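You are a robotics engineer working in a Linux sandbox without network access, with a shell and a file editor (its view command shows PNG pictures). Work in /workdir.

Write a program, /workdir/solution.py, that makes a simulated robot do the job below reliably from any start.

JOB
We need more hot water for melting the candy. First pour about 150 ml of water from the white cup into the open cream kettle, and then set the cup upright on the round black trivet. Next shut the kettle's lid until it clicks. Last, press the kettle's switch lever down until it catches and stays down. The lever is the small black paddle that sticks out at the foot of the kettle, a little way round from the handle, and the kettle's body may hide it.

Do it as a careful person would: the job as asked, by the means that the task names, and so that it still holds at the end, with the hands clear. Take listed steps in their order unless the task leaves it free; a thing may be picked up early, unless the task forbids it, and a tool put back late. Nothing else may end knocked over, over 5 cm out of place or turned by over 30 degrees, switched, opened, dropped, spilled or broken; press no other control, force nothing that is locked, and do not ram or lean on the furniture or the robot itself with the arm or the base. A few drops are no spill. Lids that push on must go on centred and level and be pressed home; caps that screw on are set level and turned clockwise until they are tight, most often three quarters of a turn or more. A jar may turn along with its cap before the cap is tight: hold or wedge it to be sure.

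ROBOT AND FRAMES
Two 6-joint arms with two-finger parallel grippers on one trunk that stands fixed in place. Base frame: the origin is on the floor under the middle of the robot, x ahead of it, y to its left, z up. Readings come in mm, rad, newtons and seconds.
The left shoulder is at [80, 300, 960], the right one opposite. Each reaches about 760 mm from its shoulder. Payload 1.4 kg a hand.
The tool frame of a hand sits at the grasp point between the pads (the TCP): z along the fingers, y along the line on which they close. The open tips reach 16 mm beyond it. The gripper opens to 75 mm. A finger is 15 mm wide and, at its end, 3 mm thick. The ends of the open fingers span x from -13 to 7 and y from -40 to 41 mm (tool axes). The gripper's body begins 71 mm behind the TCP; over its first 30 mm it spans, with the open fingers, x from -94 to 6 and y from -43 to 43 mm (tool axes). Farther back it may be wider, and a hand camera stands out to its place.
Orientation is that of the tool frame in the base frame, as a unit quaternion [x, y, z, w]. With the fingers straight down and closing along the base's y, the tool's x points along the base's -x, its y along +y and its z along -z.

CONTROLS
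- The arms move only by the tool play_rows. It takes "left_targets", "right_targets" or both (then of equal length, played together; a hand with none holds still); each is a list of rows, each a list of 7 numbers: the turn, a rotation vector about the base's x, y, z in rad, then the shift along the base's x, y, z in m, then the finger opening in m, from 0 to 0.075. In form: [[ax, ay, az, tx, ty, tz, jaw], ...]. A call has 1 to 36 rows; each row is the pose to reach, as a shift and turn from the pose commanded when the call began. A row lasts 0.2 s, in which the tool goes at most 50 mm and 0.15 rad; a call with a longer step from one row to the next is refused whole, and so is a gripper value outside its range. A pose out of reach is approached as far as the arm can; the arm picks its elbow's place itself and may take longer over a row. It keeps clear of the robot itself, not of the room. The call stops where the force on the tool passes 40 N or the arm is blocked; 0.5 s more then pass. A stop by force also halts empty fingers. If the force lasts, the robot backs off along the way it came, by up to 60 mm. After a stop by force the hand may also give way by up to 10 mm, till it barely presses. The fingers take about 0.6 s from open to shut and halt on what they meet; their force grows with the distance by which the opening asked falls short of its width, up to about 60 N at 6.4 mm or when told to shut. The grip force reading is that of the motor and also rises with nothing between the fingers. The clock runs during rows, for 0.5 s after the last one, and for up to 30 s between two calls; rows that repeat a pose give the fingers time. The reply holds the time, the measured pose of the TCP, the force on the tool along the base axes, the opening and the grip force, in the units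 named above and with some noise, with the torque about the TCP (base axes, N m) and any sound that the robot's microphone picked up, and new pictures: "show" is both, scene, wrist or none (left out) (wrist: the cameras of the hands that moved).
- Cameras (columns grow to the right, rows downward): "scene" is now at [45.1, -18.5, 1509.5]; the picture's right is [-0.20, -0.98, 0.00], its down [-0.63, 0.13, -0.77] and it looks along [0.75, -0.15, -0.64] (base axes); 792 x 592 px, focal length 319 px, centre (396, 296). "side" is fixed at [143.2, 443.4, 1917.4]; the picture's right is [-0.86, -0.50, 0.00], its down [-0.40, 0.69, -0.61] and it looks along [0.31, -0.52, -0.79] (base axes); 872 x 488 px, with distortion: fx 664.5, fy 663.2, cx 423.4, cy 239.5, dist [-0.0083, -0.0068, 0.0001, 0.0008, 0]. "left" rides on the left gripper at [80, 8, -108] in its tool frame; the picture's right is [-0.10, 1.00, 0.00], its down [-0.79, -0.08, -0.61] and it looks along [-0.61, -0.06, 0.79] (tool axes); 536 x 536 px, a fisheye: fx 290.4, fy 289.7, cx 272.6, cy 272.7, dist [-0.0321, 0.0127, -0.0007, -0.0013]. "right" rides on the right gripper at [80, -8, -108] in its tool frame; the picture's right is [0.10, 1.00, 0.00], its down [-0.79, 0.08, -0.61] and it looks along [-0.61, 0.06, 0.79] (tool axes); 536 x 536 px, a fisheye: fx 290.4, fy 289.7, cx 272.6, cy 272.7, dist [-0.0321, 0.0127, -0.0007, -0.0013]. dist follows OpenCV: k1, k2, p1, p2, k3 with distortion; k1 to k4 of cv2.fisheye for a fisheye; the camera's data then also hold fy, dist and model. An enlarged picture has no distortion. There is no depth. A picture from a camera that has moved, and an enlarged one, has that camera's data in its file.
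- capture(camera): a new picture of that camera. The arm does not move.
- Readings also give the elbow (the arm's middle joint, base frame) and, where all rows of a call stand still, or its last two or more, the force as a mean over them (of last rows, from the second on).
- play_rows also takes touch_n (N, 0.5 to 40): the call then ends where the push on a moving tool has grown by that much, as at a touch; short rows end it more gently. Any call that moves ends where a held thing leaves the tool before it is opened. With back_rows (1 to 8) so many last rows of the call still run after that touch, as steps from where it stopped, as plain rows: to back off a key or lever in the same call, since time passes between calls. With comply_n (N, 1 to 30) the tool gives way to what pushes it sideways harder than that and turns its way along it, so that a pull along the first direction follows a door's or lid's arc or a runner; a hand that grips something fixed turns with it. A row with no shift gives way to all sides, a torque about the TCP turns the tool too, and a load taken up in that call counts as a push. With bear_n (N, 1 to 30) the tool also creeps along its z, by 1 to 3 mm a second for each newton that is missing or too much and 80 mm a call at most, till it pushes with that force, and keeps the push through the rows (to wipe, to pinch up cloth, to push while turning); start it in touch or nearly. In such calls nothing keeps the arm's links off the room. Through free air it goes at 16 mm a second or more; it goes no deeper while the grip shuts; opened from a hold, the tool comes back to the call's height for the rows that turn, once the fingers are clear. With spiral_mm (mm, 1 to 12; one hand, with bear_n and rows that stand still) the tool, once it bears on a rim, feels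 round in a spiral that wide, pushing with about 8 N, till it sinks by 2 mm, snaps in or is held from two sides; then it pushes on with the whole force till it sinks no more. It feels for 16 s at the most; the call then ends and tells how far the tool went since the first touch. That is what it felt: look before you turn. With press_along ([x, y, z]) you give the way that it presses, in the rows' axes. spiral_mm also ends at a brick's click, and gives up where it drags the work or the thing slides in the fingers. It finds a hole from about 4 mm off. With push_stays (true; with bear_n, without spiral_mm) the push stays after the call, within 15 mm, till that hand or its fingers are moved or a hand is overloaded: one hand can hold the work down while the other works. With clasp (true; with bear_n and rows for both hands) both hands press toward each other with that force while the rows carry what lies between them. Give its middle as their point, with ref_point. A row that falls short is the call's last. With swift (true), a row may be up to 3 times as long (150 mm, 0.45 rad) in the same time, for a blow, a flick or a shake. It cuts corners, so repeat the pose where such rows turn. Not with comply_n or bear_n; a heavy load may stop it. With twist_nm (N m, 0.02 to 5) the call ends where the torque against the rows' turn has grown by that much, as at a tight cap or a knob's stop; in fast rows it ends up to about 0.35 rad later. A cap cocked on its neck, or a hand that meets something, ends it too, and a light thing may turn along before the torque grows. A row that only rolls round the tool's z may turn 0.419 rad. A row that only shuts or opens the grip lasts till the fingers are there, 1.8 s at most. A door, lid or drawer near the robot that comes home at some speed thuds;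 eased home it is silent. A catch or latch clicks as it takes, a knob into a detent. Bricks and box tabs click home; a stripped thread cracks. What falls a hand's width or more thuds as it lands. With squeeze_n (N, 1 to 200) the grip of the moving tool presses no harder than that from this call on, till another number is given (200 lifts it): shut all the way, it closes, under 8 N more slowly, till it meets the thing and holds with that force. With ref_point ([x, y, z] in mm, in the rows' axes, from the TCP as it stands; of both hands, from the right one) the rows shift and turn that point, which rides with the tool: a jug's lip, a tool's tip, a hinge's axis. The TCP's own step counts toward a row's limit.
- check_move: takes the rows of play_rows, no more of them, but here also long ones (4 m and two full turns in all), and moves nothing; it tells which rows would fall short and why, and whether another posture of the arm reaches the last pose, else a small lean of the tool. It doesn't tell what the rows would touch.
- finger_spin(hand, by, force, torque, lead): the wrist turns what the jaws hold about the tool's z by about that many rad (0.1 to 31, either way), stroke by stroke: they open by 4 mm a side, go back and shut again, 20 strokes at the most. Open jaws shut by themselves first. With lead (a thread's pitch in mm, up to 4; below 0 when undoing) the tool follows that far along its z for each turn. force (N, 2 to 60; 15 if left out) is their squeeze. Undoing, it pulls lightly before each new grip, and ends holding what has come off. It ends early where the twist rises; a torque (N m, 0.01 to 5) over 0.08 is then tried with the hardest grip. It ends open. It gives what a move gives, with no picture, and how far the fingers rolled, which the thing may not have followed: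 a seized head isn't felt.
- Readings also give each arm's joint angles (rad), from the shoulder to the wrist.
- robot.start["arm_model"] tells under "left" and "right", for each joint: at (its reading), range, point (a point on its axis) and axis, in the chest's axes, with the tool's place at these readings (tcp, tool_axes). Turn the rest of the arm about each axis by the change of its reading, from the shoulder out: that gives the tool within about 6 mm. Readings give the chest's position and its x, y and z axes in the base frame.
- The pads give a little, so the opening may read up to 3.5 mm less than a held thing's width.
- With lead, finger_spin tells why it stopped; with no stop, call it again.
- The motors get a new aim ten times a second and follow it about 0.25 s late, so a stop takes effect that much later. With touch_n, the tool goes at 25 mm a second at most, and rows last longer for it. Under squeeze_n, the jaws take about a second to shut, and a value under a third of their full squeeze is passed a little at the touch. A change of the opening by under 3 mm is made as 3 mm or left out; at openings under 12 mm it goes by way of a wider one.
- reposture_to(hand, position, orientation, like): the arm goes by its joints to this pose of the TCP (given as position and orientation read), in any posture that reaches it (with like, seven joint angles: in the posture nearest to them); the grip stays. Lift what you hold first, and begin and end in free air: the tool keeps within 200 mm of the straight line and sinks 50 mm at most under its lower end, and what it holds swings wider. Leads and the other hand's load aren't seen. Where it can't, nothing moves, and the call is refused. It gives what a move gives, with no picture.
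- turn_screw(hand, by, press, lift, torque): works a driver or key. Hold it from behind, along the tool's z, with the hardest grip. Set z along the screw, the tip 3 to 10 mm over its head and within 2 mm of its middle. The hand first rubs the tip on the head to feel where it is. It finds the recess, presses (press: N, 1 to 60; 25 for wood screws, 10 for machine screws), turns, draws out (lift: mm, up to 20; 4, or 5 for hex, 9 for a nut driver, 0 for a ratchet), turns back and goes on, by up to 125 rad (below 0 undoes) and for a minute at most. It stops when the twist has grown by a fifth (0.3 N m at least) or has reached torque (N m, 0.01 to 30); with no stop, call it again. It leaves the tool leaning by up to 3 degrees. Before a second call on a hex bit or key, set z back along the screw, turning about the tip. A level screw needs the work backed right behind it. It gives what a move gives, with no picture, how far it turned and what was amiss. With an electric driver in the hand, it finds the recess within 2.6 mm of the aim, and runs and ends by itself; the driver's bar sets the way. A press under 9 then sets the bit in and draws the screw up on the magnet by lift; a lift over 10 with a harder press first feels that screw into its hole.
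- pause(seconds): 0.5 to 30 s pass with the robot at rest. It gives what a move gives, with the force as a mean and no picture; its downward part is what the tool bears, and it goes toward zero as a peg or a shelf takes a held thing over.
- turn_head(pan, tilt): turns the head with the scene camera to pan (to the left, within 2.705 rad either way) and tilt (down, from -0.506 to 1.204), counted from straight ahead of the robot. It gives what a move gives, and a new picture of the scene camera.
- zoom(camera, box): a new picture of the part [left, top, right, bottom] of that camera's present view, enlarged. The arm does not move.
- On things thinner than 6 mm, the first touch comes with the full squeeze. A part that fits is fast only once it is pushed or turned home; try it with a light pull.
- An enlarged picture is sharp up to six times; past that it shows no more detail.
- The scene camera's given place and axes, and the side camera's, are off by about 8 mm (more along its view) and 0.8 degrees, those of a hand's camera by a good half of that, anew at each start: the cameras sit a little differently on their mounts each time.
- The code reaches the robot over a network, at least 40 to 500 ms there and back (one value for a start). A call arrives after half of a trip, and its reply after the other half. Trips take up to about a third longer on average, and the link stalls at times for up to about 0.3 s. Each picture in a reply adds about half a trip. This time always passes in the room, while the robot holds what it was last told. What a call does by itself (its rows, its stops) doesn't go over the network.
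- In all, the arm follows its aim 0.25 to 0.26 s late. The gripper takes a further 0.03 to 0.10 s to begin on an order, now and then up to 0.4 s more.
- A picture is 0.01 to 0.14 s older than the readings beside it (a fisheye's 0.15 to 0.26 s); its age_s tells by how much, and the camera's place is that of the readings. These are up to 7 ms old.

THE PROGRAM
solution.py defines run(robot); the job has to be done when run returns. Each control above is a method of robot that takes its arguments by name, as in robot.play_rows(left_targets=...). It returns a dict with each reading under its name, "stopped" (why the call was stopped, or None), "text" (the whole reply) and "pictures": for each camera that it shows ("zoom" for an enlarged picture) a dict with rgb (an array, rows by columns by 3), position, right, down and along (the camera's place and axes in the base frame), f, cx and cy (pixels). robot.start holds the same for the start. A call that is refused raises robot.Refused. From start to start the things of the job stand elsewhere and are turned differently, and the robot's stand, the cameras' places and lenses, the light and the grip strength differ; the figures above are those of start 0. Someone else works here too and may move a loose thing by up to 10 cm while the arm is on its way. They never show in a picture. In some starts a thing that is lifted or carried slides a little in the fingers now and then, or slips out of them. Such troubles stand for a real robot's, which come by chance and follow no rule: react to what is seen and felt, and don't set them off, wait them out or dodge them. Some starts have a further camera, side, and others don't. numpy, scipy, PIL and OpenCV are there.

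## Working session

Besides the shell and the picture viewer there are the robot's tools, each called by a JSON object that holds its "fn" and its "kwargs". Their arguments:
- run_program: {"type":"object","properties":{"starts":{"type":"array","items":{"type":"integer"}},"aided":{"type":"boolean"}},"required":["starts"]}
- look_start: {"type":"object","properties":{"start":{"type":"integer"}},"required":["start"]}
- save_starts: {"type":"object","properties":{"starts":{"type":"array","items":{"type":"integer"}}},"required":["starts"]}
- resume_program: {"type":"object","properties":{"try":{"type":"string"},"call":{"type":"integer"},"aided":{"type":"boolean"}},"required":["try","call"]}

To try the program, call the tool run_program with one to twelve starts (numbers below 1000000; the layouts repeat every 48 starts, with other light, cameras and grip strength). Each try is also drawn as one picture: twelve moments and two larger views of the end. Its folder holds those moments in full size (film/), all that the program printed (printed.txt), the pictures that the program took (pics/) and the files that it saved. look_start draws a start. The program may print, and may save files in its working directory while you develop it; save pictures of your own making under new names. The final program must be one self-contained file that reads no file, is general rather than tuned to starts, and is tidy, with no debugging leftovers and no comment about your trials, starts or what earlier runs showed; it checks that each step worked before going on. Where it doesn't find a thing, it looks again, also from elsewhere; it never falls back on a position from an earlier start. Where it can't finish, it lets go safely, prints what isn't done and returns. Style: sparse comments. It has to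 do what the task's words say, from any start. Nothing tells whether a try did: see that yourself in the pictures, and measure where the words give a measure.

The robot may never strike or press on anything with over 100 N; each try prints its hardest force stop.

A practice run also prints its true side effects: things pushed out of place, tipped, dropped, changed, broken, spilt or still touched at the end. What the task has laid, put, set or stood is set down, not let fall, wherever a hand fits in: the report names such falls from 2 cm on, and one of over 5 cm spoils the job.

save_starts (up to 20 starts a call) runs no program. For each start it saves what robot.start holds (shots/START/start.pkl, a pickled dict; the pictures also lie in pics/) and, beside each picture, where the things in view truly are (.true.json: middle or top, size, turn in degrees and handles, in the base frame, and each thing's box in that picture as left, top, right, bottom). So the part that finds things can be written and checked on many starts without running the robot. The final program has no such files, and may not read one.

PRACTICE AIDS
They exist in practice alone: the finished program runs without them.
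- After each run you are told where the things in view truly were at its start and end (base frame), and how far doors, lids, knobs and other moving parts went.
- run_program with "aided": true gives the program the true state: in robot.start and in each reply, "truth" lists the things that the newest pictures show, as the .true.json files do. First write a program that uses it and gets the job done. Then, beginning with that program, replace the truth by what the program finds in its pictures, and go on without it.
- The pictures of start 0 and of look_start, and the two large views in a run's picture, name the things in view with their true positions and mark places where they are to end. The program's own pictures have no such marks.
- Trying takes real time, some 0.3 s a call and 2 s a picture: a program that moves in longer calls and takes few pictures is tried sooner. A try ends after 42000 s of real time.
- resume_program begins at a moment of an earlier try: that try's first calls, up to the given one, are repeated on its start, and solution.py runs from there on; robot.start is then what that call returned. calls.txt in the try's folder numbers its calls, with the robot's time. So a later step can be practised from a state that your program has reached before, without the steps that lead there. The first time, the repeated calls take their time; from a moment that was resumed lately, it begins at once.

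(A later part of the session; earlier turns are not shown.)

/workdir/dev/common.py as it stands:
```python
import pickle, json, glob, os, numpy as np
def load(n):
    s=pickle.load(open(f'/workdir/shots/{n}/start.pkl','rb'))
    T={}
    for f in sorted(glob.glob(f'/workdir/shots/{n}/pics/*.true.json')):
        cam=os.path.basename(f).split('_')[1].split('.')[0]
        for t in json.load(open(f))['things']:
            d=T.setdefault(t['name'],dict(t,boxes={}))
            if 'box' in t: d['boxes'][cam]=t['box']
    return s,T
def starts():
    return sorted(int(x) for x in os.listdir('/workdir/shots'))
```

```bash
cd /workdir; mkdir -p v; python3 -c "
import sys; sys.path.insert(0,'dev')
from common import *
import cv2
ims=[]
for n in [1,2,4,8,10,27]:
    s,T=load(n)
    ims.append(cv2.resize(s['pictures']['scene']['rgb'],(660,493)))
cv2.imwrite('v/a.png',np.vstack([np.hstack(ims[:3]),np.hstack(ims[3:])])[...,::-1])
for n in starts():
    s,T=load(n)
    p=s['pictures']['scene'];q=s['pictures'].get('side');r=s['pictures']['right']
    print(n,p['position'],p['f'],p['rgb'].shape,p.get('model'),s['head pan, tilt'],'|',q['position'],q['f'],q['rgb'].shape[:2],q.get('model'),'|',r['f'],r['rgb'].shape[:2],r.get('model'),s['left_position'],s['right_position'],s['chest position'])
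"
```

```text
0 [  45.1  -18.5 1509.5] 319.4 (592, 792, 3) None [-0.199, 0.7] | [ 143.2  443.4 1917.4] 664.5 (488, 872) radial | 290.4 (536, 536) fisheye [305.9, 300.1, 1033.2] [236.2, -462.0, 1034.2] [0.1, 0.0, 960.1]
1 [  46.1   -2.5 1507.8] 317.6 (592, 792, 3) None [-0.028, 0.717] | [ 772.1 -632.2 1842.5] 492.9 (488, 872) radial | 290.4 (536, 536) fisheye [305.9, 301.7, 1033.5] [236.1, -462.5, 1034.4] [0.2, 0.2, 960.0]
2 [  49.    -9.3 1514.9] 319.3 (592, 792, 3) None [-0.098, 0.642] | [ 287.3  474.7 1900.3] 664.5 (488, 872) radial | 290.4 (536, 536) fisheye [305.2, 297.8, 1032.9] [236.7, -462.9, 1034.5] [0.2, -0.1, 960.1]
3 [  41.2  -16.4 1501.7] 348.4 (592, 792, 3) None [-0.187, 0.785] | [ 638.2 -990.1 2120.9] 607.0 (488, 872) radial | 290.4 (536, 536) fisheye [305.3, 302.1, 1033.0] [236.6, -463.3, 1034.4] [-0.2, -0.0, 960.1]
4 [  46.9  -11.2 1510.6] 355.5 (592, 792, 3) None [-0.12, 0.688] | [ 700.  -830.3 1683.9] 431.3 (488, 872) radial | 290.4 (536, 536) fisheye [302.1, 298.0, 895.3] [307.4, -297.4, 884.4] [-0.0, 0.1, 960.1]
5 [  40.4  -11.5 1499.1] 393.9 (592, 792, 3) None [-0.133, 0.815] | [  17.6  566.9 2239.3] 664.5 (488, 872) radial | 290.4 (536, 536) fisheye [305.3, 301.2, 1033.3] [236.1, -463.3, 1034.9] [0.1, 0.0, 960.3]
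6 [  43.9    8.3 1504.4] 404.6 (592, 792, 3) None [0.091, 0.754] | [ 637.5  466.5 1884.4] 664.5 (488, 872) radial | 290.4 (536, 536) fisheye [306.3, 300.8, 1033.2] [237.4, -464.2, 1034.8] [0.0, 0.1, 960.0]
7 [  43.2   -5.1 1502.8] 392.1 (592, 792, 3) None [-0.058, 0.771] | [ 749.9 -731.3 2202.4] 650.5 (488, 872) radial | 290.4 (536, 536) fisheye [306.0, 301.6, 1033.5] [235.5, -461.5, 1033.8] [-0.0, 0.2, 960.0]
8 [  41.4  -12.7 1501. ] 307.4 (592, 792, 3) None [-0.143, 0.792] | [ 873.9  295.8 1940.6] 664.5 (488, 872) radial | 290.4 (536, 536) fisheye [302.4, 300.3, 886.4] [306.6, -300.5, 884.0] [-0.0, 0.0, 959.8]
9 [  42.3  -10.3 1501.9] 327.9 (592, 792, 3) None [-0.115, 0.784] | [  14.4  583.8 2232.6] 664.5 (488, 872) radial | 290.4 (536, 536) fisheye [306.0, 298.2, 1032.9] [237.0, -463.0, 1034.3] [-0.1, -0.2, 960.0]
10 [  44.5   11.6 1506.2] 352.7 (592, 792, 3) None [0.127, 0.735] | [ 147.6  579.8 1829.6] 542.2 (488, 872) radial | 290.4 (536, 536) fisheye [302.1, 302.4, 887.0] [305.7, -300.0, 884.1] [0.1, -0.1, 960.1]
11 [  44.   -17.8 1507.1] 399.9 (592, 792, 3) None [-0.194, 0.724] | [ 753.8 -796.  2166.9] 653.7 (488, 872) radial | 290.4 (536, 536) fisheye [306.7, 301.5, 885.5] [306.4, -301.5, 884.1] [0.2, 0.2, 959.9]
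12 [  49.4  -12.8 1516.8] 329.9 (592, 792, 3) None [-0.133, 0.621] | [ 186.9  503.5 1856.8] 664.5 (488, 872) radial | 290.4 (536, 536) fisheye [302.3, 299.9, 890.0] [305.8, -300.6, 884.4] [0.1, -0.1, 960.3]
13 [ 4.2900e+01 -1.2000e+00  1.5018e+03] 313.1 (592, 792, 3) None [-0.014, 0.784] | [ 694.3 -969.9 2049.1] 601.5 (488, 872) radial | 290.4 (536, 536) fisheye [305.2, 302.3, 884.8] [307.0, -299.2, 884.3] [-0.1, 0.1, 960.0]
14 [  42.1  -13.8 1502.3] 335.2 (592, 792, 3) None [-0.155, 0.778] | [  670.7 -1093.6  1917.5] 624.1 (488, 872) radial | 290.4 (536, 536) fisheye [305.2, 298.0, 884.5] [305.7, -302.5, 884.1] [-0.0, -0.1, 959.9]
15 [  45.6   -4.5 1506.9] 347.0 (592, 792, 3) None [-0.049, 0.728] | [ 746.6  417.7 1901.8] 635.7 (488, 872) radial | 290.4 (536, 536) fisheye [305.9, 302.7, 884.3] [305.6, -302.9, 884.2] [0.0, -0.1, 960.0]
16 [4.7500e+01 8.0000e-01 1.5105e+03] 321.4 (592, 792, 3) None [0.009, 0.688] | [  607.1 -1048.   2014.7] 595.6 (488, 872) radial | 290.4 (536, 536) fisheye [306.3, 297.8, 1032.9] [237.0, -462.0, 1033.8] [0.0, 0.0, 959.9]
17 [  40.2   -1.5 1497.4] 356.3 (592, 792, 3) None [-0.017, 0.833] | [ 750.9 -781.8 2176.1] 628.6 (488, 872) radial | 290.4 (536, 536) fisheye [305.3, 299.7, 1033.1] [236.8, -463.6, 1034.6] [-0.0, 0.0, 960.1]
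18 [  49.1   -1.8 1514.1] 341.4 (592, 792, 3) None [-0.017, 0.651] | [ 638.9 -748.6 1766.5] 433.8 (488, 872) radial | 290.4 (536, 536) fisheye [303.5, 297.8, 1033.6] [243.5, -468.1, 1034.7] [-0.0, -0.1, 960.2]
19 [  51.2  -13.1 1521.9] 295.9 (592, 792, 3) None [-0.134, 0.569] | [  80.5  468.9 1839.6] 494.4 (488, 872) radial | 290.4 (536, 536) fisheye [305.4, 297.7, 884.6] [306.3, -299.4, 884.2] [0.0, 0.2, 960.0]
20 [  40.8   -8.2 1499.1] 320.6 (592, 792, 3) None [-0.094, 0.813] | [  74.7  374.1 1883. ] 664.5 (488, 872) radial | 290.4 (536, 536) fisheye [305.1, 301.5, 1033.0] [236.2, -463.2, 1034.6] [0.2, 0.0, 960.0]
21 [  44.9  -11.5 1506.9] 335.9 (592, 792, 3) None [-0.126, 0.726] | [ 691.9 -555.7 1914.7] 449.6 (488, 872) radial | 290.4 (536, 536) fisheye [308.6, 297.4, 1032.6] [236.5, -463.8, 1034.7] [0.1, 0.0, 960.0]
22 [  47.8    2.8 1511.2] 358.2 (592, 792, 3) None [0.03, 0.681] | [ 705.2 -661.3 1820.5] 436.2 (488, 872) radial | 290.4 (536, 536) fisheye [305.2, 297.8, 887.5] [306.1, -298.7, 884.2] [-0.0, -0.0, 960.0]
23 [  43.4   -8.5 1503.3] 390.3 (592, 792, 3) None [-0.094, 0.766] | [ 178.6  491.8 1902.4] 664.5 (488, 872) radial | 290.4 (536, 536) fisheye [304.7, 298.3, 884.8] [307.8, -297.0, 884.6] [0.0, -0.1, 959.8]
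24 [  42.2  -25.7 1507.1] 399.5 (592, 792, 3) None [-0.284, 0.724] | [ 799.1 -681.6 1834.8] 441.2 (488, 872) radial | 290.4 (536, 536) fisheye [305.3, 296.9, 884.4] [306.5, -302.5, 884.0] [-0.1, -0.1, 960.1]
25 [ 4.6700e+01 -1.4000e+00  1.5089e+03] 317.6 (592, 792, 3) None [-0.016, 0.705] | [ 754.3 -673.5 1840.5] 431.0 (488, 872) radial | 290.4 (536, 536) fisheye [306.1, 302.4, 1033.4] [236.2, -463.0, 1034.4] [-0.1, -0.0, 960.0]
26 [  44.9   -5.7 1505.9] 314.2 (592, 792, 3) None [-0.063, 0.738] | [ 620.6 -775.5 1740.7] 450.6 (488, 872) radial | 290.4 (536, 536) fisheye [305.7, 297.9, 1033.0] [236.7, -463.3, 1034.7] [0.2, 0.1, 960.1]
27 [  50.2   -2.7 1516.7] 311.8 (592, 792, 3) None [-0.028, 0.623] | [ 766.7  502.6 1878. ] 664.5 (488, 872) radial | 290.4 (536, 536) fisheye [305.7, 300.2, 884.3] [305.4, -302.4, 883.9] [-0.1, -0.0, 960.0]
28 [4.2900e+01 1.0000e-01 1.5019e+03] 403.1 (592, 792, 3) None [0.0, 0.784] | [ 459.3  458.8 1953.4] 664.5 (488, 872) radial | 290.4 (536, 536) fisheye [306.2, 298.8, 1033.6] [236.6, -462.4, 1034.4] [0.0, 0.2, 960.0]
29 [  38.6   13.  1496.8] 358.2 (592, 792, 3) None [0.152, 0.841] | [ 651.5 -699.6 1783.1] 435.1 (488, 872) radial | 290.4 (536, 536) fisheye [306.3, 302.6, 884.7] [306.1, -299.5, 884.2] [-0.1, 0.0, 960.1]
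30 [  46.1   -3.1 1507.8] 393.0 (592, 792, 3) None [-0.035, 0.717] | [ 787.7 -720.7 1753.1] 420.8 (488, 872) radial | 290.4 (536, 536) fisheye [306.3, 302.2, 884.4] [306.0, -299.6, 884.3] [-0.1, 0.1, 959.9]
31 [  46.7  -19.1 1513.2] 342.6 (592, 792, 3) None [-0.204, 0.66] | [  41.5  486.2 1804.3] 480.3 (488, 872) radial | 290.4 (536, 536) fisheye [305.4, 299.8, 886.1] [293.2, -377.9, 885.5] [-0.1, 0.1, 960.2]
32 [ 4.7100e+01 -1.2000e+00  1.5097e+03] 306.8 (592, 792, 3) None [-0.012, 0.696] | [ 761.6  713.5 2182.7] 664.5 (488, 872) radial | 290.4 (536, 536) fisheye [306.9, 297.8, 884.2] [305.9, -301.2, 884.4] [0.1, 0.0, 960.1]
33 [4.7600e+01 1.0000e-01 1.5106e+03] 316.8 (592, 792, 3) None [0.002, 0.688] | [ 814.8  583.3 1883. ] 658.2 (488, 872) radial | 290.4 (536, 536) fisheye [235.4, 460.2, 1034.0] [235.5, -459.3, 1034.7] [-0.1, 0.1, 960.1]
34 [  44.   -22.1 1508.7] 321.4 (592, 792, 3) None [-0.241, 0.707] | [  816.3 -1044.2  2002.6] 604.8 (488, 872) radial | 290.4 (536, 536) fisheye [305.5, 299.7, 1032.6] [241.9, -467.4, 1034.4] [-0.0, -0.0, 959.9]
35 [  45.9    1.7 1507.3] 365.0 (592, 792, 3) None [0.019, 0.723] | [ 644.  -708.8 1786.4] 447.6 (488, 872) radial | 290.4 (536, 536) fisheye [305.0, 297.5, 1032.9] [236.4, -463.2, 1034.5] [0.1, -0.0, 960.1]
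```

View /workdir/v/a.png

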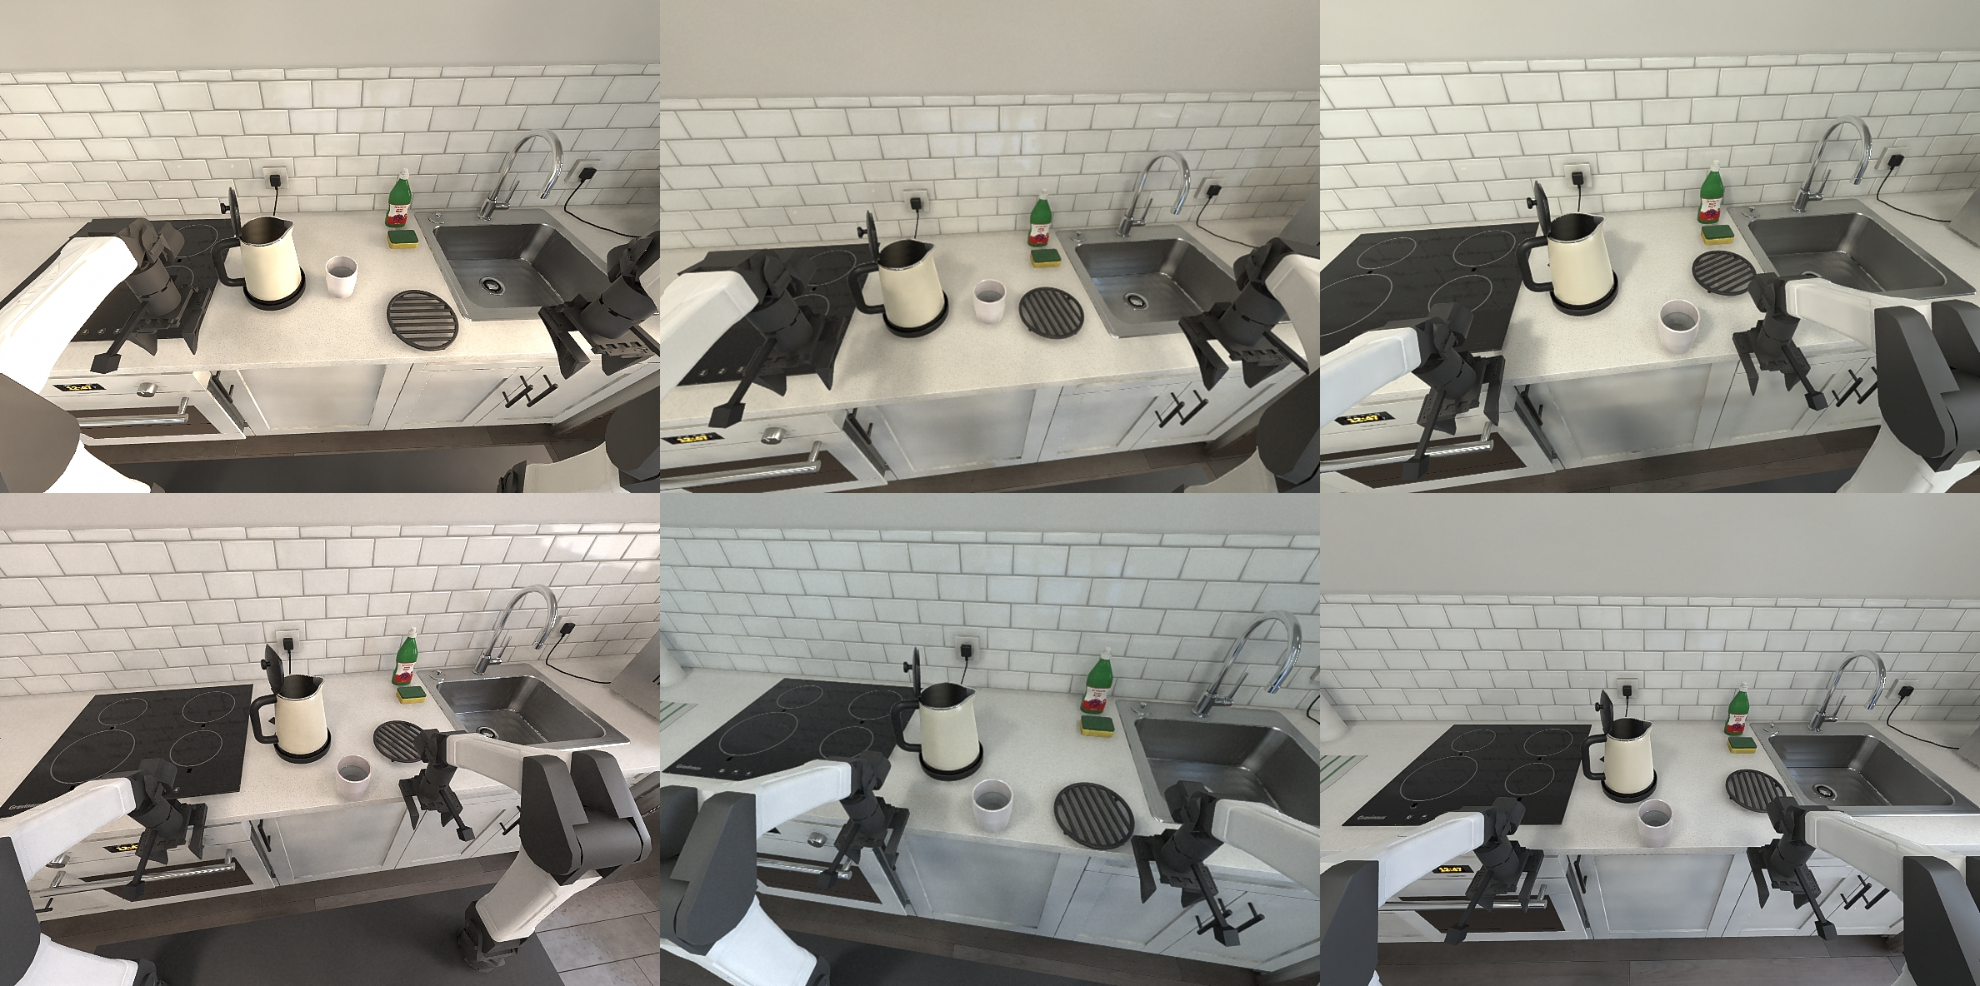

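```bash
cd /workdir; python3 -c "
import sys; sys.path.insert(0,'dev')
from common import *
for n in [33,34,35]:
    s,T=load(n)
    for k in T:
        if 'hob' not in k and 'oven' not in k: print(n,T[k])
for n in starts():
    s,T=load(n); print(n,T.get('oven temperature dial',{}).get('pivot'),T['kettle lid']['pivot'],T['kettle switch']['pivot'],T['white cup']['yaw'],T['trivet']['yaw'],[k for k in T if 'hob' not in k and 'oven' not in k and 'kettle' not in k])
"
cat > solution.py <<'E'
import numpy as np
def run(robot):
    s=robot.start
    print(s.get('truth'))
    T={t['name']:t for t in s['truth']} if isinstance(s['truth'],list) else s['truth']
    p=s['pictures']['scene']
    def proj(p,X):
        d=np.array(X,float)-p['position']; z=d@p['along']
        return p['cx']+p['f']*(d@p['right'])/z, p['cy']+p['f']*(d@p['down'])/z
    for cam in ('scene','side'):
        p=s['pictures'][cam]
        for name,h in (('white cup',50),('kettle',110),('trivet',60),('kettle lid',55),('kettle switch',45)):
            u,v=proj(p,T[name]['centre'])
            r=robot.zoom(camera=cam,box=[int(u-h*4/3),int(v-h),int(u+h*4/3),int(v+h)])
            z=r['pictures']['zoom']
            print(cam,name,{k:(v if k!='rgb' else v.shape) for k,v in z.items()})
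    print(r['text'])
    print(r.keys())
    print(r['truth'])
E
```

```text
33 {'name': 'white cup', 'centre': [457.0, -79.0, 958.0], 'size': [88.0, 86.0, 95.0], 'yaw': -124.0, 'tilt': 0, 'foot_top_z': [910.0, 1005.0], 'box': [-34, 319, 30, 398], 'boxes': {'left': [-34, 319, 30, 398], 'right': [450, 337, 527, 423], 'scene': [410, 344, 454, 402], 'side': [349, 211, 399, 278]}}
33 {'name': 'kettle', 'centre': [550.0, 180.0, 1024.0], 'size': [219.0, 156.0, 196.0], 'yaw': 110.0, 'tilt': 0, 'foot_top_z': [926.0, 1122.0], 'handles': [[518.0, 268.0, 1039.0]], 'box': [18, 346, 165, 505], 'boxes': {'left': [18, 346, 165, 505], 'right': [460, 349, 588, 497], 'scene': [253, 266, 363, 374], 'side': [347, 276, 477, 424]}}
33 {'name': 'trivet', 'centre': [438.0, -284.0, 921.0], 'size': [180.0, 180.0, 18.0], 'yaw': -96.0, 'tilt': 1, 'foot_top_z': [909.0, 932.0], 'box': [-47, 309, -14, 358], 'boxes': {'left': [-47, 309, -14, 358], 'right': [326, 300, 454, 381], 'scene': [483, 357, 574, 433], 'side': [284, 156, 374, 223]}}
33 {'name': 'kettle lid', 'centre': [542.0, 200.0, 1182.0], 'handles': [[535.0, 220.0, 1202.0]], 'moves': 'turns', 'axis': [-0.94, -0.34, 0.0], 'pivot': [540.0, 208.0, 1125.0], 'now': 82.0, 'shut_open': [0.0, 82.0], 'box': [23, 453, 156, 573], 'boxes': {'left': [23, 453, 156, 573], 'right': [529, 444, 561, 495], 'scene': [266, 230, 291, 294], 'side': [397, 260, 453, 346]}}
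33 {'name': 'kettle switch', 'centre': [633.0, 235.0, 948.0], 'handles': [[636.0, 239.0, 952.0]], 'moves': 'turns', 'axis': [-0.76, 0.65, 0.0], 'pivot': [607.0, 205.0, 948.0], 'now': 0.0, 'shut_open': [0.0, 14.0], 'boxes': {'side': [382, 417, 401, 450]}}
34 {'name': 'white cup', 'centre': [375.0, -120.0, 958.0], 'size': [88.0, 86.0, 95.0], 'yaw': -84.0, 'tilt': 0, 'foot_top_z': [910.0, 1005.0], 'box': [-29, 270, 45, 359], 'boxes': {'left': [-29, 270, 45, 359], 'right': [451, 292, 537, 390], 'scene': [384, 362, 432, 426], 'side': [379, 240, 416, 290]}}
34 {'name': 'kettle', 'centre': [550.0, 80.0, 1024.0], 'size': [219.0, 156.0, 196.0], 'yaw': 110.0, 'tilt': 0, 'foot_top_z': [926.0, 1122.0], 'handles': [[518.0, 168.0, 1039.0]], 'box': [44, 331, 201, 504], 'boxes': {'left': [44, 331, 201, 504], 'right': [424, 345, 573, 497], 'scene': [231, 266, 349, 378], 'side': [461, 173, 524, 272]}}
34 {'name': 'trivet', 'centre': [578.0, -325.0, 919.0], 'size': [180.0, 180.0, 18.0], 'yaw': -160.0, 'tilt': 0, 'foot_top_z': [910.0, 928.0], 'box': [2, 336, 65, 389], 'boxes': {'left': [2, 336, 65, 389], 'right': [271, 370, 342, 406], 'scene': [428, 295, 500, 346], 'side': [404, 332, 489, 404]}}
34 {'name': 'kettle lid', 'centre': [542.0, 100.0, 1182.0], 'handles': [[535.0, 120.0, 1202.0]], 'moves': 'turns', 'axis': [-0.94, -0.34, 0.0], 'pivot': [540.0, 108.0, 1125.0], 'now': 82.0, 'shut_open': [0.0, 82.0], 'box': [42, 455, 194, 586], 'boxes': {'left': [42, 455, 194, 586], 'right': [499, 426, 568, 519], 'scene': [241, 232, 275, 299], 'side': [474, 139, 525, 175]}}
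34 {'name': 'kettle switch', 'centre': [633.0, 135.0, 948.0], 'handles': [[636.0, 139.0, 952.0]], 'moves': 'turns', 'axis': [-0.76, 0.65, 0.0], 'pivot': [607.0, 105.0, 948.0], 'now': 0.0, 'shut_open': [0.0, 14.0], 'boxes': {'side': [524, 226, 536, 236]}}
34 {'name': 'kettle base', 'centre': [561.0, 50.0, 921.0], 'size': [179.0, 179.0, 23.0], 'yaw': -71.0, 'tilt': 0, 'foot_top_z': [910.0, 933.0], 'box': [94, 323, 133, 365], 'boxes': {'left': [94, 323, 133, 365], 'right': [441, 362, 481, 410], 'scene': [274, 329, 355, 387], 'side': [456, 235, 528, 280]}}
35 {'name': 'white cup', 'centre': [422.0, -34.0, 958.0], 'size': [88.0, 86.0, 95.0], 'yaw': -176.0, 'tilt': 0, 'foot_top_z': [910.0, 1005.0], 'box': [-6, 275, 77, 373], 'boxes': {'left': [-6, 275, 77, 373], 'right': [485, 303, 560, 392], 'scene': [394, 352, 445, 419], 'side': [400, 254, 437, 304]}}
35 {'name': 'kettle', 'centre': [550.0, 180.0, 1024.0], 'size': [219.0, 156.0, 196.0], 'yaw': 110.0, 'tilt': 0, 'foot_top_z': [926.0, 1122.0], 'handles': [[518.0, 268.0, 1039.0]], 'box': [82, 330, 272, 509], 'boxes': {'left': [82, 330, 272, 509], 'right': [471, 338, 589, 481], 'scene': [244, 250, 366, 371], 'side': [459, 175, 521, 271]}}
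35 {'name': 'trivet', 'centre': [426.0, -239.0, 919.0], 'size': [180.0, 180.0, 18.0], 'yaw': -127.0, 'tilt': 0, 'foot_top_z': [910.0, 928.0], 'box': [-42, 258, 14, 333], 'boxes': {'left': [-42, 258, 14, 333], 'right': [380, 283, 479, 376], 'scene': [479, 358, 579, 445], 'side': [350, 324, 434, 400]}}
35 {'name': 'kettle lid', 'centre': [542.0, 200.0, 1182.0], 'handles': [[535.0, 220.0, 1202.0]], 'moves': 'turns', 'axis': [-0.94, -0.34, 0.0], 'pivot': [540.0, 208.0, 1125.0], 'now': 82.0, 'shut_open': [0.0, 82.0], 'box': [109, 482, 226, 591], 'boxes': {'left': [109, 482, 226, 591], 'scene': [259, 209, 287, 282], 'side': [471, 143, 520, 178]}}
35 {'name': 'kettle switch', 'centre': [633.0, 235.0, 948.0], 'handles': [[636.0, 239.0, 952.0]], 'moves': 'turns', 'axis': [-0.76, 0.65, 0.0], 'pivot': [607.0, 205.0, 948.0], 'now': 0.0, 'shut_open': [0.0, 14.0], 'box': [237, 394, 254, 406], 'boxes': {'left': [237, 394, 254, 406], 'side': [520, 224, 527, 234]}}
35 {'name': 'kettle base', 'centre': [561.0, 150.0, 921.0], 'size': [179.0, 179.0, 23.0], 'yaw': -71.0, 'tilt': 0, 'foot_top_z': [910.0, 933.0], 'box': [199, 321, 250, 370], 'boxes': {'left': [199, 321, 250, 370], 'right': [490, 332, 558, 394], 'scene': [286, 320, 372, 380], 'side': [454, 234, 522, 279]}}
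0 [326.0, 353.0, 816.0] [540.0, 108.0, 1125.0] [607.0, 105.0, 948.0] -11.0 -154.0 ['white cup', 'trivet']
1 [326.0, 453.0, 816.0] [540.0, 208.0, 1125.0] [607.0, 205.0, 948.0] 102.0 -91.0 ['white cup', 'trivet']
2 [326.0, 453.0, 816.0] [540.0, 208.0, 1125.0] [607.0, 205.0, 948.0] -171.0 12.0 ['white cup', 'trivet']
3 [326.0, 353.0, 816.0] [540.0, 108.0, 1125.0] [607.0, 105.0, 948.0] 136.0 69.0 ['white cup', 'trivet']
4 [376.0, 403.0, 816.0] [590.0, 158.0, 1125.0] [657.0, 155.0, 948.0] -120.0 -66.0 ['white cup', 'trivet']
5 [326.0, 353.0, 816.0] [540.0, 108.0, 1125.0] [607.0, 105.0, 948.0] 89.0 60.0 ['white cup', 'trivet']
6 [326.0, 453.0, 816.0] [540.0, 208.0, 1125.0] [607.0, 205.0, 948.0] 74.0 -177.0 ['white cup', 'trivet']
7 [326.0, 353.0, 816.0] [540.0, 108.0, 1125.0] [607.0, 105.0, 948.0] 91.0 10.0 ['white cup', 'trivet']
8 [376.0, 303.0, 816.0] [590.0, 58.0, 1125.0] [657.0, 55.0, 948.0] -93.0 32.0 ['white cup', 'trivet']
9 [326.0, 353.0, 816.0] [540.0, 108.0, 1125.0] [607.0, 105.0, 948.0] -79.0 80.0 ['white cup', 'trivet']
10 [376.0, 503.0, 816.0] [590.0, 258.0, 1125.0] [657.0, 255.0, 948.0] 104.0 17.0 ['white cup', 'trivet', 'kitchen unit cupboard door']
11 [376.0, 303.0, 816.0] [590.0, 58.0, 1125.0] [657.0, 55.0, 948.0] 91.0 1.0 ['white cup', 'trivet']
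12 [376.0, 453.0, 816.0] [590.0, 208.0, 1125.0] [657.0, 205.0, 948.0] -108.0 89.0 ['white cup', 'trivet']
13 [376.0, 403.0, 816.0] [590.0, 158.0, 1125.0] [657.0, 155.0, 948.0] 180.0 117.0 ['white cup', 'trivet']
14 [376.0, 303.0, 816.0] [590.0, 58.0, 1125.0] [657.0, 55.0, 948.0] 84.0 -87.0 ['white cup', 'trivet', 'kitchen unit cupboard door']
15 [376.0, 453.0, 816.0] [590.0, 208.0, 1125.0] [657.0, 205.0, 948.0] -75.0 -154.0 ['white cup', 'trivet']
16 [326.0, 403.0, 816.0] [540.0, 158.0, 1125.0] [607.0, 155.0, 948.0] -132.0 12.0 ['white cup', 'trivet']
17 [326.0, 453.0, 816.0] [540.0, 208.0, 1125.0] [607.0, 205.0, 948.0] 148.0 69.0 ['white cup', 'trivet']
18 [326.0, 453.0, 816.0] [540.0, 208.0, 1125.0] [607.0, 205.0, 948.0] -89.0 16.0 ['white cup', 'trivet']
19 [376.0, 403.0, 816.0] [590.0, 158.0, 1125.0] [657.0, 155.0, 948.0] 180.0 153.0 ['white cup', 'trivet']
20 [326.0, 353.0, 816.0] [540.0, 108.0, 1125.0] [607.0, 105.0, 948.0] -98.0 -1.0 ['white cup', 'trivet']
21 [326.0, 353.0, 816.0] [540.0, 108.0, 1125.0] [607.0, 105.0, 948.0] -162.0 -175.0 ['white cup', 'trivet']
22 [376.0, 403.0, 816.0] [590.0, 158.0, 1125.0] [657.0, 155.0, 948.0] -168.0 -86.0 ['white cup', 'trivet']
23 [376.0, 403.0, 816.0] [590.0, 158.0, 1125.0] [657.0, 155.0, 948.0] 53.0 14.0 ['white cup', 'trivet']
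24 [376.0, 303.0, 816.0] [590.0, 58.0, 1125.0] [657.0, 55.0, 948.0] -99.0 148.0 ['white cup', 'trivet', 'kitchen unit cupboard door']
25 [326.0, 403.0, 816.0] [540.0, 158.0, 1125.0] [607.0, 155.0, 948.0] 9.0 -116.0 ['white cup', 'trivet']
26 [326.0, 403.0, 816.0] [540.0, 158.0, 1125.0] [607.0, 155.0, 948.0] -94.0 -159.0 ['white cup', 'trivet']
27 [426.0, 353.0, 816.0] [640.0, 108.0, 1125.0] [707.0, 105.0, 948.0] 175.0 175.0 ['white cup', 'trivet']
28 [326.0, 353.0, 816.0] [540.0, 108.0, 1125.0] [607.0, 105.0, 948.0] 113.0 -100.0 ['white cup', 'trivet']
29 [376.0, 453.0, 816.0] [590.0, 208.0, 1125.0] [657.0, 205.0, 948.0] -140.0 171.0 ['white cup', 'trivet']
30 [376.0, 403.0, 816.0] [590.0, 158.0, 1125.0] [657.0, 155.0, 948.0] 175.0 46.0 ['white cup', 'trivet']
31 [376.0, 403.0, 816.0] [590.0, 158.0, 1125.0] [657.0, 155.0, 948.0] 175.0 -176.0 ['white cup', 'trivet']
32 [376.0, 403.0, 816.0] [590.0, 158.0, 1125.0] [657.0, 155.0, 948.0] -19.0 -67.0 ['white cup', 'trivet']
33 [326.0, 453.0, 816.0] [540.0, 208.0, 1125.0] [607.0, 205.0, 948.0] -124.0 -96.0 ['white cup', 'trivet']
34 [326.0, 353.0, 816.0] [540.0, 108.0, 1125.0] [607.0, 105.0, 948.0] -84.0 -160.0 ['white cup', 'trivet']
35 [326.0, 453.0, 816.0] [540.0, 208.0, 1125.0] [607.0, 205.0, 948.0] -176.0 -127.0 ['white cup', 'trivet']
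```

{"fn": "run_program", "kwargs": {"starts": [0], "aided": true}}

```text
start 0: the program ran to its end; ended at 5 s after 10 calls; force stops 0; side effects: none; picture: runs/003_start0/film.png
truly, at the start (base frame, mm): white cup middle [369.0, -110.0, 958.0], turned -11.0 degrees; kettle middle [550.0, 80.0, 1024.0], turned 110.0 degrees; trivet middle [451.0, -326.0, 919.0], turned -154.0 degrees; kettle lid middle [542.0, 100.0, 1182.0], turned to 82.0 degrees (shut 0.0, open 82.0); kettle switch middle [633.0, 135.0, 948.0], turned to 0.0 degrees (shut 0.0, open 14.0); hob four zone key middle [422.0, 393.0, 916.0], slid to -0.0 (shut 0.0, open 2.0); hob three zone key middle [422.0, 433.0, 916.0], slid to -0.0 (shut 0.0, open 2.0); oven temperature dial middle [315.0, 353.0, 816.0], turned to -0.0 degrees (shut 0.0, open 260.0); hob two zone key middle [422.0, 473.0, 916.0], slid to -0.0 (shut 0.0, open 2.0); hob one zone key middle [422.0, 513.0, 916.0], slid to -0.0 (shut 0.0, open 2.0); hob plus key middle [422.0, 573.0, 916.0], slid to -0.0 (shut 0.0, open 2.0); hob minus key middle [422.0, 613.0, 916.0], slid to -0.0 (shut 0.0, open 2.0); kettle base middle [561.0, 50.0, 921.0], turned -71.0 degrees; hob power key middle [422.0, 653.0, 916.0], slid to -0.0 (shut 0.0, open 2.0); oven mode dial middle [315.0, 693.0, 816.0], turned to -0.0 degrees (shut 0.0, open 270.0)
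truly, at the end (base frame, mm): white cup middle [369.0, -110.0, 958.0], turned -11.0 degrees; kettle middle [550.0, 80.0, 1024.0], turned 110.0 degrees; trivet middle [451.0, -326.0, 919.0], turned -154.0 degrees; kettle lid middle [542.0, 100.0, 1182.0], turned to 82.0 degrees (shut 0.0, open 82.0); kettle switch middle [633.0, 135.0, 948.0], turned to 0.0 degrees (shut 0.0, open 14.0); hob four zone key middle [422.0, 393.0, 916.0], slid to -0.0 (shut 0.0, open 2.0); hob three zone key middle [422.0, 433.0, 916.0], slid to -0.0 (shut 0.0, open 2.0); oven temperature dial middle [315.0, 353.0, 816.0], turned to -0.0 degrees (shut 0.0, open 260.0); hob two zone key middle [422.0, 473.0, 916.0], slid to -0.0 (shut 0.0, open 2.0); hob one zone key middle [422.0, 513.0, 916.0], slid to -0.0 (shut 0.0, open 2.0); hob plus key middle [422.0, 573.0, 916.0], slid to -0.0 (shut 0.0, open 2.0); hob minus key middle [422.0, 613.0, 916.0], slid to -0.0 (shut 0.0, open 2.0); kettle base middle [561.0, 50.0, 921.0], turned -71.0 degrees; hob power key middle [422.0, 653.0, 916.0], slid to -0.0 (shut 0.0, open 2.0); oven mode dial middle [315.0, 693.0, 816.0], turned to -0.0 degrees (shut 0.0, open 270.0)
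truly, parts that move: kettle lid turns from 0 (shut) to 82 (open) degrees: 82 at the start, 82 to 82 on the way, 82 at the end; kettle switch turns from 0 (shut) to 14 (open) degrees: 0 at the start, 0 to 0 on the way, 0 at the end; hob four zone key slides from 0 (shut) to 2 (open) mm: -0 at the start, -0 to -0 on the way, -0 at the end; hob three zone key slides from 0 (shut) to 2 (open) mm: -0 at the start, -0 to -0 on the way, -0 at the end; oven temperature dial turns from 0 (shut) to 260 (open) degrees: -0 at the start, -0 to -0 on the way, -0 at the end; hob two zone key slides from 0 (shut) to 2 (open) mm: -0 at the start, -0 to -0 on the way, -0 at the end; hob one zone key slides from 0 (shut) to 2 (open) mm: -0 at the start, -0 to -0 on the way, -0 at the end; hob plus key slides from 0 (shut) to 2 (open) mm: -0 at the start, -0 to -0 on the way, -0 at the end
'yaw': 110.0, 'tilt': 0, 'foot_top_z': [926.0, 1122.0], 'handles': [[518.0, 168.0, 1039.0]]}, {'name': 'trivet', 'centre': [451.0, -326.0, 919.0], 'size': [180.0, 180.0, 18.0], 'yaw': -154.0, 'tilt': 0, 'foot_top_z': [910.0, 928.0]}, {'name': 'kettle lid', 'centre': [542.0, 100.0, 1182.0], 'handles': [[535.0, 120.0, 1202.0]], 'moves': 'turns', 'axis': [-0.94, -0.34, 0.0], 'pivot': [540.0, 108.0, 1125.0], 'now': 82.0, 'shut_open': [0.0, 82.0]}, {'name': 'kettle switch', 'centre': [633.0, 135.0, 948.0], 'handles': [[636.0, 139.0, 952.0]], 'moves': 'turns', 'axis': [-0.76, 0.65, 0.0], 'pivot': [607.0, 105.0, 948.0], 'now': 0.0, 'shut_open': [0.0, 14.0]}, {'name': 'hob four zone key', 'centre': [422.0, 393.0, 916.0], 'handles': [[422.0, 393.0, 918.0]], 'moves': 'slides', 'axis': [0.0, 0.0, -1.0], 'now': -0.0, 'shut_open': [0.0, 2.0]}, {'name': 'hob three zone key', 'centre': [422.0, 433.0, 916.0], 'handles':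 [[422.0, 433.0, 918.0]], 'moves': 'slides', 'axis': [0.0, 0.0, -1.0], 'now': -0.0, 'shut_open': [0.0, 2.0]}, {'name': 'oven temperature dial', 'centre': [315.0, 353.0, 816.0], 'handles': [[312.0, 353.0, 816.0]], 'moves': 'turns', 'axis': [1.0, 0.0, 0.0], 'pivot': [326.0, 353.0, 816.0], 'now': -0.0, 'shut_open': [0.0, 260.0]}, {'name': 'hob two zone key', 'centre': [422.0, 473.0, 916.0], 'handles': [[422.0, 473.0, 918.0]], 'moves': 'slides', 'axis': [0.0, 0.0, -1.0], 'now': -0.0, 'shut_open': [0.0, 2.0]}, {'name': 'hob one zone key', 'centre': [422.0, 513.0, 916.0], 'handles': [[422.0, 513.0, 918.0]], 'moves': 'slides', 'axis': [0.0, 0.0, -1.0], 'now': -0.0, 'shut_open': [0.0, 2.0]}, {'name': 'hob plus key', 'centre': [422.0, 573.0, 916.0], 'handles': [[422.0, 573.0, 918.0]], 'moves': 'slides', 'axis': [0.0, 0.0, -1.0], 'now': -0.0, 'shut_open': [0.0, 2.0]}, {'name': 'hob minus key', 'centre': [422.0, 613.0, 916.0], 'handles': [[422.0, 613.0, 918.0]], 'moves': 'slides', 'axis': [0.0, 0.0, -1.0], 'now': -0.0, 'shut_open': [0.0, 2.0]}, {'name': 'kettle base', 'centre': [561.0, 50.0, 921.0], 'size': [179.0, 179.0, 23.0], 'yaw': -71.0, 'tilt': 0, 'foot_top_z': [910.0, 933.0]}, {'name': 'hob power key', 'centre': [422.0, 653.0, 916.0], 'handles': [[422.0, 653.0, 918.0]], 'moves': 'slides', 'axis': [0.0, 0.0, -1.0], 'now': -0.0, 'shut_open': [0.0, 2.0]}, {'name': 'oven mode dial', 'centre': [315.0, 693.0, 816.0], 'handles': [[312.0, 693.0, 816.0]], 'moves': 'turns', 'axis': [1.0, 0.0, 0.0], 'pivot': [326.0, 693.0, 816.0], 'now': -0.0, 'shut_open': [0.0, 270.0]}]
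```

```bash
cd /workdir; ls runs/003_start0 runs/003_start0/pics runs/003_start0/film; cat runs/003_start0/calls.txt; grep -a -E "^(scene|side) " runs/003_start0/printed.txt | cut -c1-420; sed -n 12,20p runs/003_start0/printed.txt | cut -c1-600
```

```text
runs/003_start0:
calls.txt
film
film.png
pics
printed.txt
solution.py

runs/003_start0/film:
00_0s.png
01_0s.png
02_0s.png
03_5s.png
04_5s.png
05_5s.png
06_5s.png
07_5s.png
08_5s.png
09_5s.png
10_5s.png
11_5s.png

runs/003_start0/pics:
000_left.json
000_left.png
000_right.json
000_right.png
000_scene.json
000_scene.png
000_side.json
000_side.png
001_zoom.json
001_zoom.png
002_zoom.json
002_zoom.png
003_zoom.json
003_zoom.png
004_zoom.json
004_zoom.png
005_zoom.json
005_zoom.png
006_zoom.json
006_zoom.png
007_zoom.json
007_zoom.png
008_zoom.json
008_zoom.png
009_zoom.json
009_zoom.png
010_zoom.json
010_zoom.png
1 0.3 s zoom
2 0.8 s zoom
3 1.4 s zoom
4 1.9 s zoom
5 2.5 s zoom
6 3.0 s zoom
7 3.5 s zoom
8 4.1 s zoom
9 4.6 s zoom
10 5.1 s zoom
scene white cup {'position': array([  45.1,  -18.5, 1509.5]), 'right': array([-0.1984, -0.9801,  0.    ]), 'down': array([-0.6308,  0.1277, -0.7654]), 'along': array([ 0.7502, -0.1519, -0.6436]), 'f': 1890.6, 'cx': 322.0, 'cy': -337.4, 'age_s': 0.071, 'rgb': (592, 792, 3)}
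scene kettle {'position': array([  45.1,  -18.5, 1509.5]), 'right': array([-0.1984, -0.9801,  0.    ]), 'down': array([-0.6308,  0.1277, -0.7654]), 'along': array([ 0.7502, -0.1519, -0.6436]), 'f': 859.4, 'cx': 647.6, 'cy': 212.6, 'age_s': 0.101, 'rgb': (592, 792, 3)}
scene trivet {'position': array([  45.1,  -18.5, 1509.5]), 'right': array([-0.1984, -0.9801,  0.    ]), 'down': array([-0.6308,  0.1277, -0.7654]), 'along': array([ 0.7502, -0.1519, -0.6436]), 'f': 1575.5, 'cx': -77.6, 'cy': -39.5, 'age_s': 0.075, 'rgb': (592, 792, 3)}
scene kettle lid {'position': array([  45.1,  -18.5, 1509.5]), 'right': array([-0.1984, -0.9801,  0.    ]), 'down': array([-0.6308,  0.1277, -0.7654]), 'along': array([ 0.7502, -0.1519, -0.6436]), 'f': 1718.8, 'cx': 1049.9, 'cy': 441.3, 'age_s': 0.072, 'rgb': (592, 792, 3)}
scene kettle switch {'position': array([  45.1,  -18.5, 1509.5]), 'right': array([-0.1984, -0.9801,  0.    ]), 'down': array([-0.6308,  0.1277, -0.7654]), 'along': array([ 0.7502, -0.1519, -0.6436]), 'f': 2100.7, 'cx': 1119.6, 'cy': 85.5, 'age_s': 0.079, 'rgb': (592, 792, 3)}
side white cup {'position': array([ 143.2,  443.4, 1917.4]), 'right': array([-0.8633, -0.5047,  0.    ]), 'down': array([-0.4008,  0.6855, -0.6078]), 'along': array([ 0.3068, -0.5247, -0.7941]), 'f': 3230.2, 'cx': 194.9, 'cy': -80.5, 'age_s': 0.079, 'rgb': (487, 872, 3)}
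side kettle {'position': array([ 143.2,  443.4, 1917.4]), 'right': array([-0.8633, -0.5047,  0.    ]), 'down': array([-0.4008,  0.6855, -0.6078]), 'along': array([ 0.3068, -0.5247, -0.7941]), 'f': 1464.4, 'cx': 677.9, 'cy': 56.4, 'age_s': 0.096, 'rgb': (487, 872, 3)}
side trivet {'position': array([ 143.2,  443.4, 1917.4]), 'right': array([-0.8633, -0.5047,  0.    ]), 'down': array([-0.4008,  0.6855, -0.6078]), 'along': array([ 0.3068, -0.5247, -0.7941]), 'f': 2691.8, 'cx': 182.2, 'cy': 339.0, 'age_s': 0.093, 'rgb': (487, 872, 3)}
side kettle lid {'position': array([ 143.2,  443.4, 1917.4]), 'right': array([-0.8633, -0.5047,  0.    ]), 'down': array([-0.4008,  0.6855, -0.6078]), 'along': array([ 0.3068, -0.5247, -0.7941]), 'f': 2934.3, 'cx': 1005.8, 'cy': 72.9, 'age_s': 0.1, 'rgb': (487, 872, 3)}
side kettle switch {'position': array([ 143.2,  443.4, 1917.4]), 'right': array([-0.8633, -0.5047,  0.    ]), 'down': array([-0.4008,  0.6855, -0.6078]), 'along': array([ 0.3068, -0.5247, -0.7941]), 'f': 3579.1, 'cx': 1323.2, 'cy': -353.8, 'age_s': 0.097, 'rgb': (487, 872, 3)}
5.39 times; it has an f, cx and cy of its own
dict_keys(['stopped', 'text', '5.39 times; it has an f, cx and cy of its own', 'truth', 'pictures'])
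[{'name': 'white cup', 'centre': [369.0, -110.0, 958.0], 'size': [88.0, 86.0, 95.0], 'yaw': -11.0, 'tilt': 0, 'foot_top_z': [910.0, 1005.0]}, {'name': 'kettle', 'centre': [550.0, 80.0, 1024.0], 'size': [219.0, 156.0, 196.0], 'yaw': 110.0, 'tilt': 0, 'foot_top_z': [926.0, 1122.0], 'handles': [[518.0, 168.0, 1039.0]]}, {'name': 'trivet', 'centre': [451.0, -326.0, 919.0], 'size': [180.0, 180.0, 18.0], 'yaw': -154.0, 'tilt': 0, 'foot_top_z': [910.0, 928.0]}, {'name': 'kettle lid', 'centre': [542.0, 100.0, 1182.0], 'handles': [[535.0, 120.0, 1202.0]], 'moves': 'turns', 'axis': [-0.94, -0.34, 0.0], 
```

```bash
cd /workdir; cat > dev/m.py <<'E'
#!/usr/bin/env python3
import sys,cv2,numpy as np
# usage: m.py out cols width files...
out,cols,w=sys.argv[1],int(sys.argv[2]),int(sys.argv[3])
ims=[]
for f in sys.argv[4:]:
    im=cv2.imread(f); im=cv2.resize(im,(w,int(im.shape[0]*w/im.shape[1])),interpolation=cv2.INTER_AREA if w<im.shape[1] else cv2.INTER_CUBIC)
    cv2.putText(im,'/'.join(f.split('/')[-3:])[-42:],(4,14),0,0.45,(0,255,255),1); ims.append(im)
h=max(i.shape[0] for i in ims)
ims=[np.vstack([i,np.zeros((h-i.shape[0],w,3),np.uint8)]) for i in ims]
while len(ims)%cols: ims.append(np.zeros_like(ims[0]))
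cv2.imwrite(out,np.vstack([np.hstack(ims[i:i+cols]) for i in range(0,len(ims),cols)]))
E
chmod +x dev/m.py; P=runs/003_start0/pics; dev/m.py v/a.png 2 792 $P/00[1-4]_zoom.png; dev/m.py v/b.png 2 800 $P/00[679]_zoom.png $P/010_zoom.png
```

```text
(no output)
```

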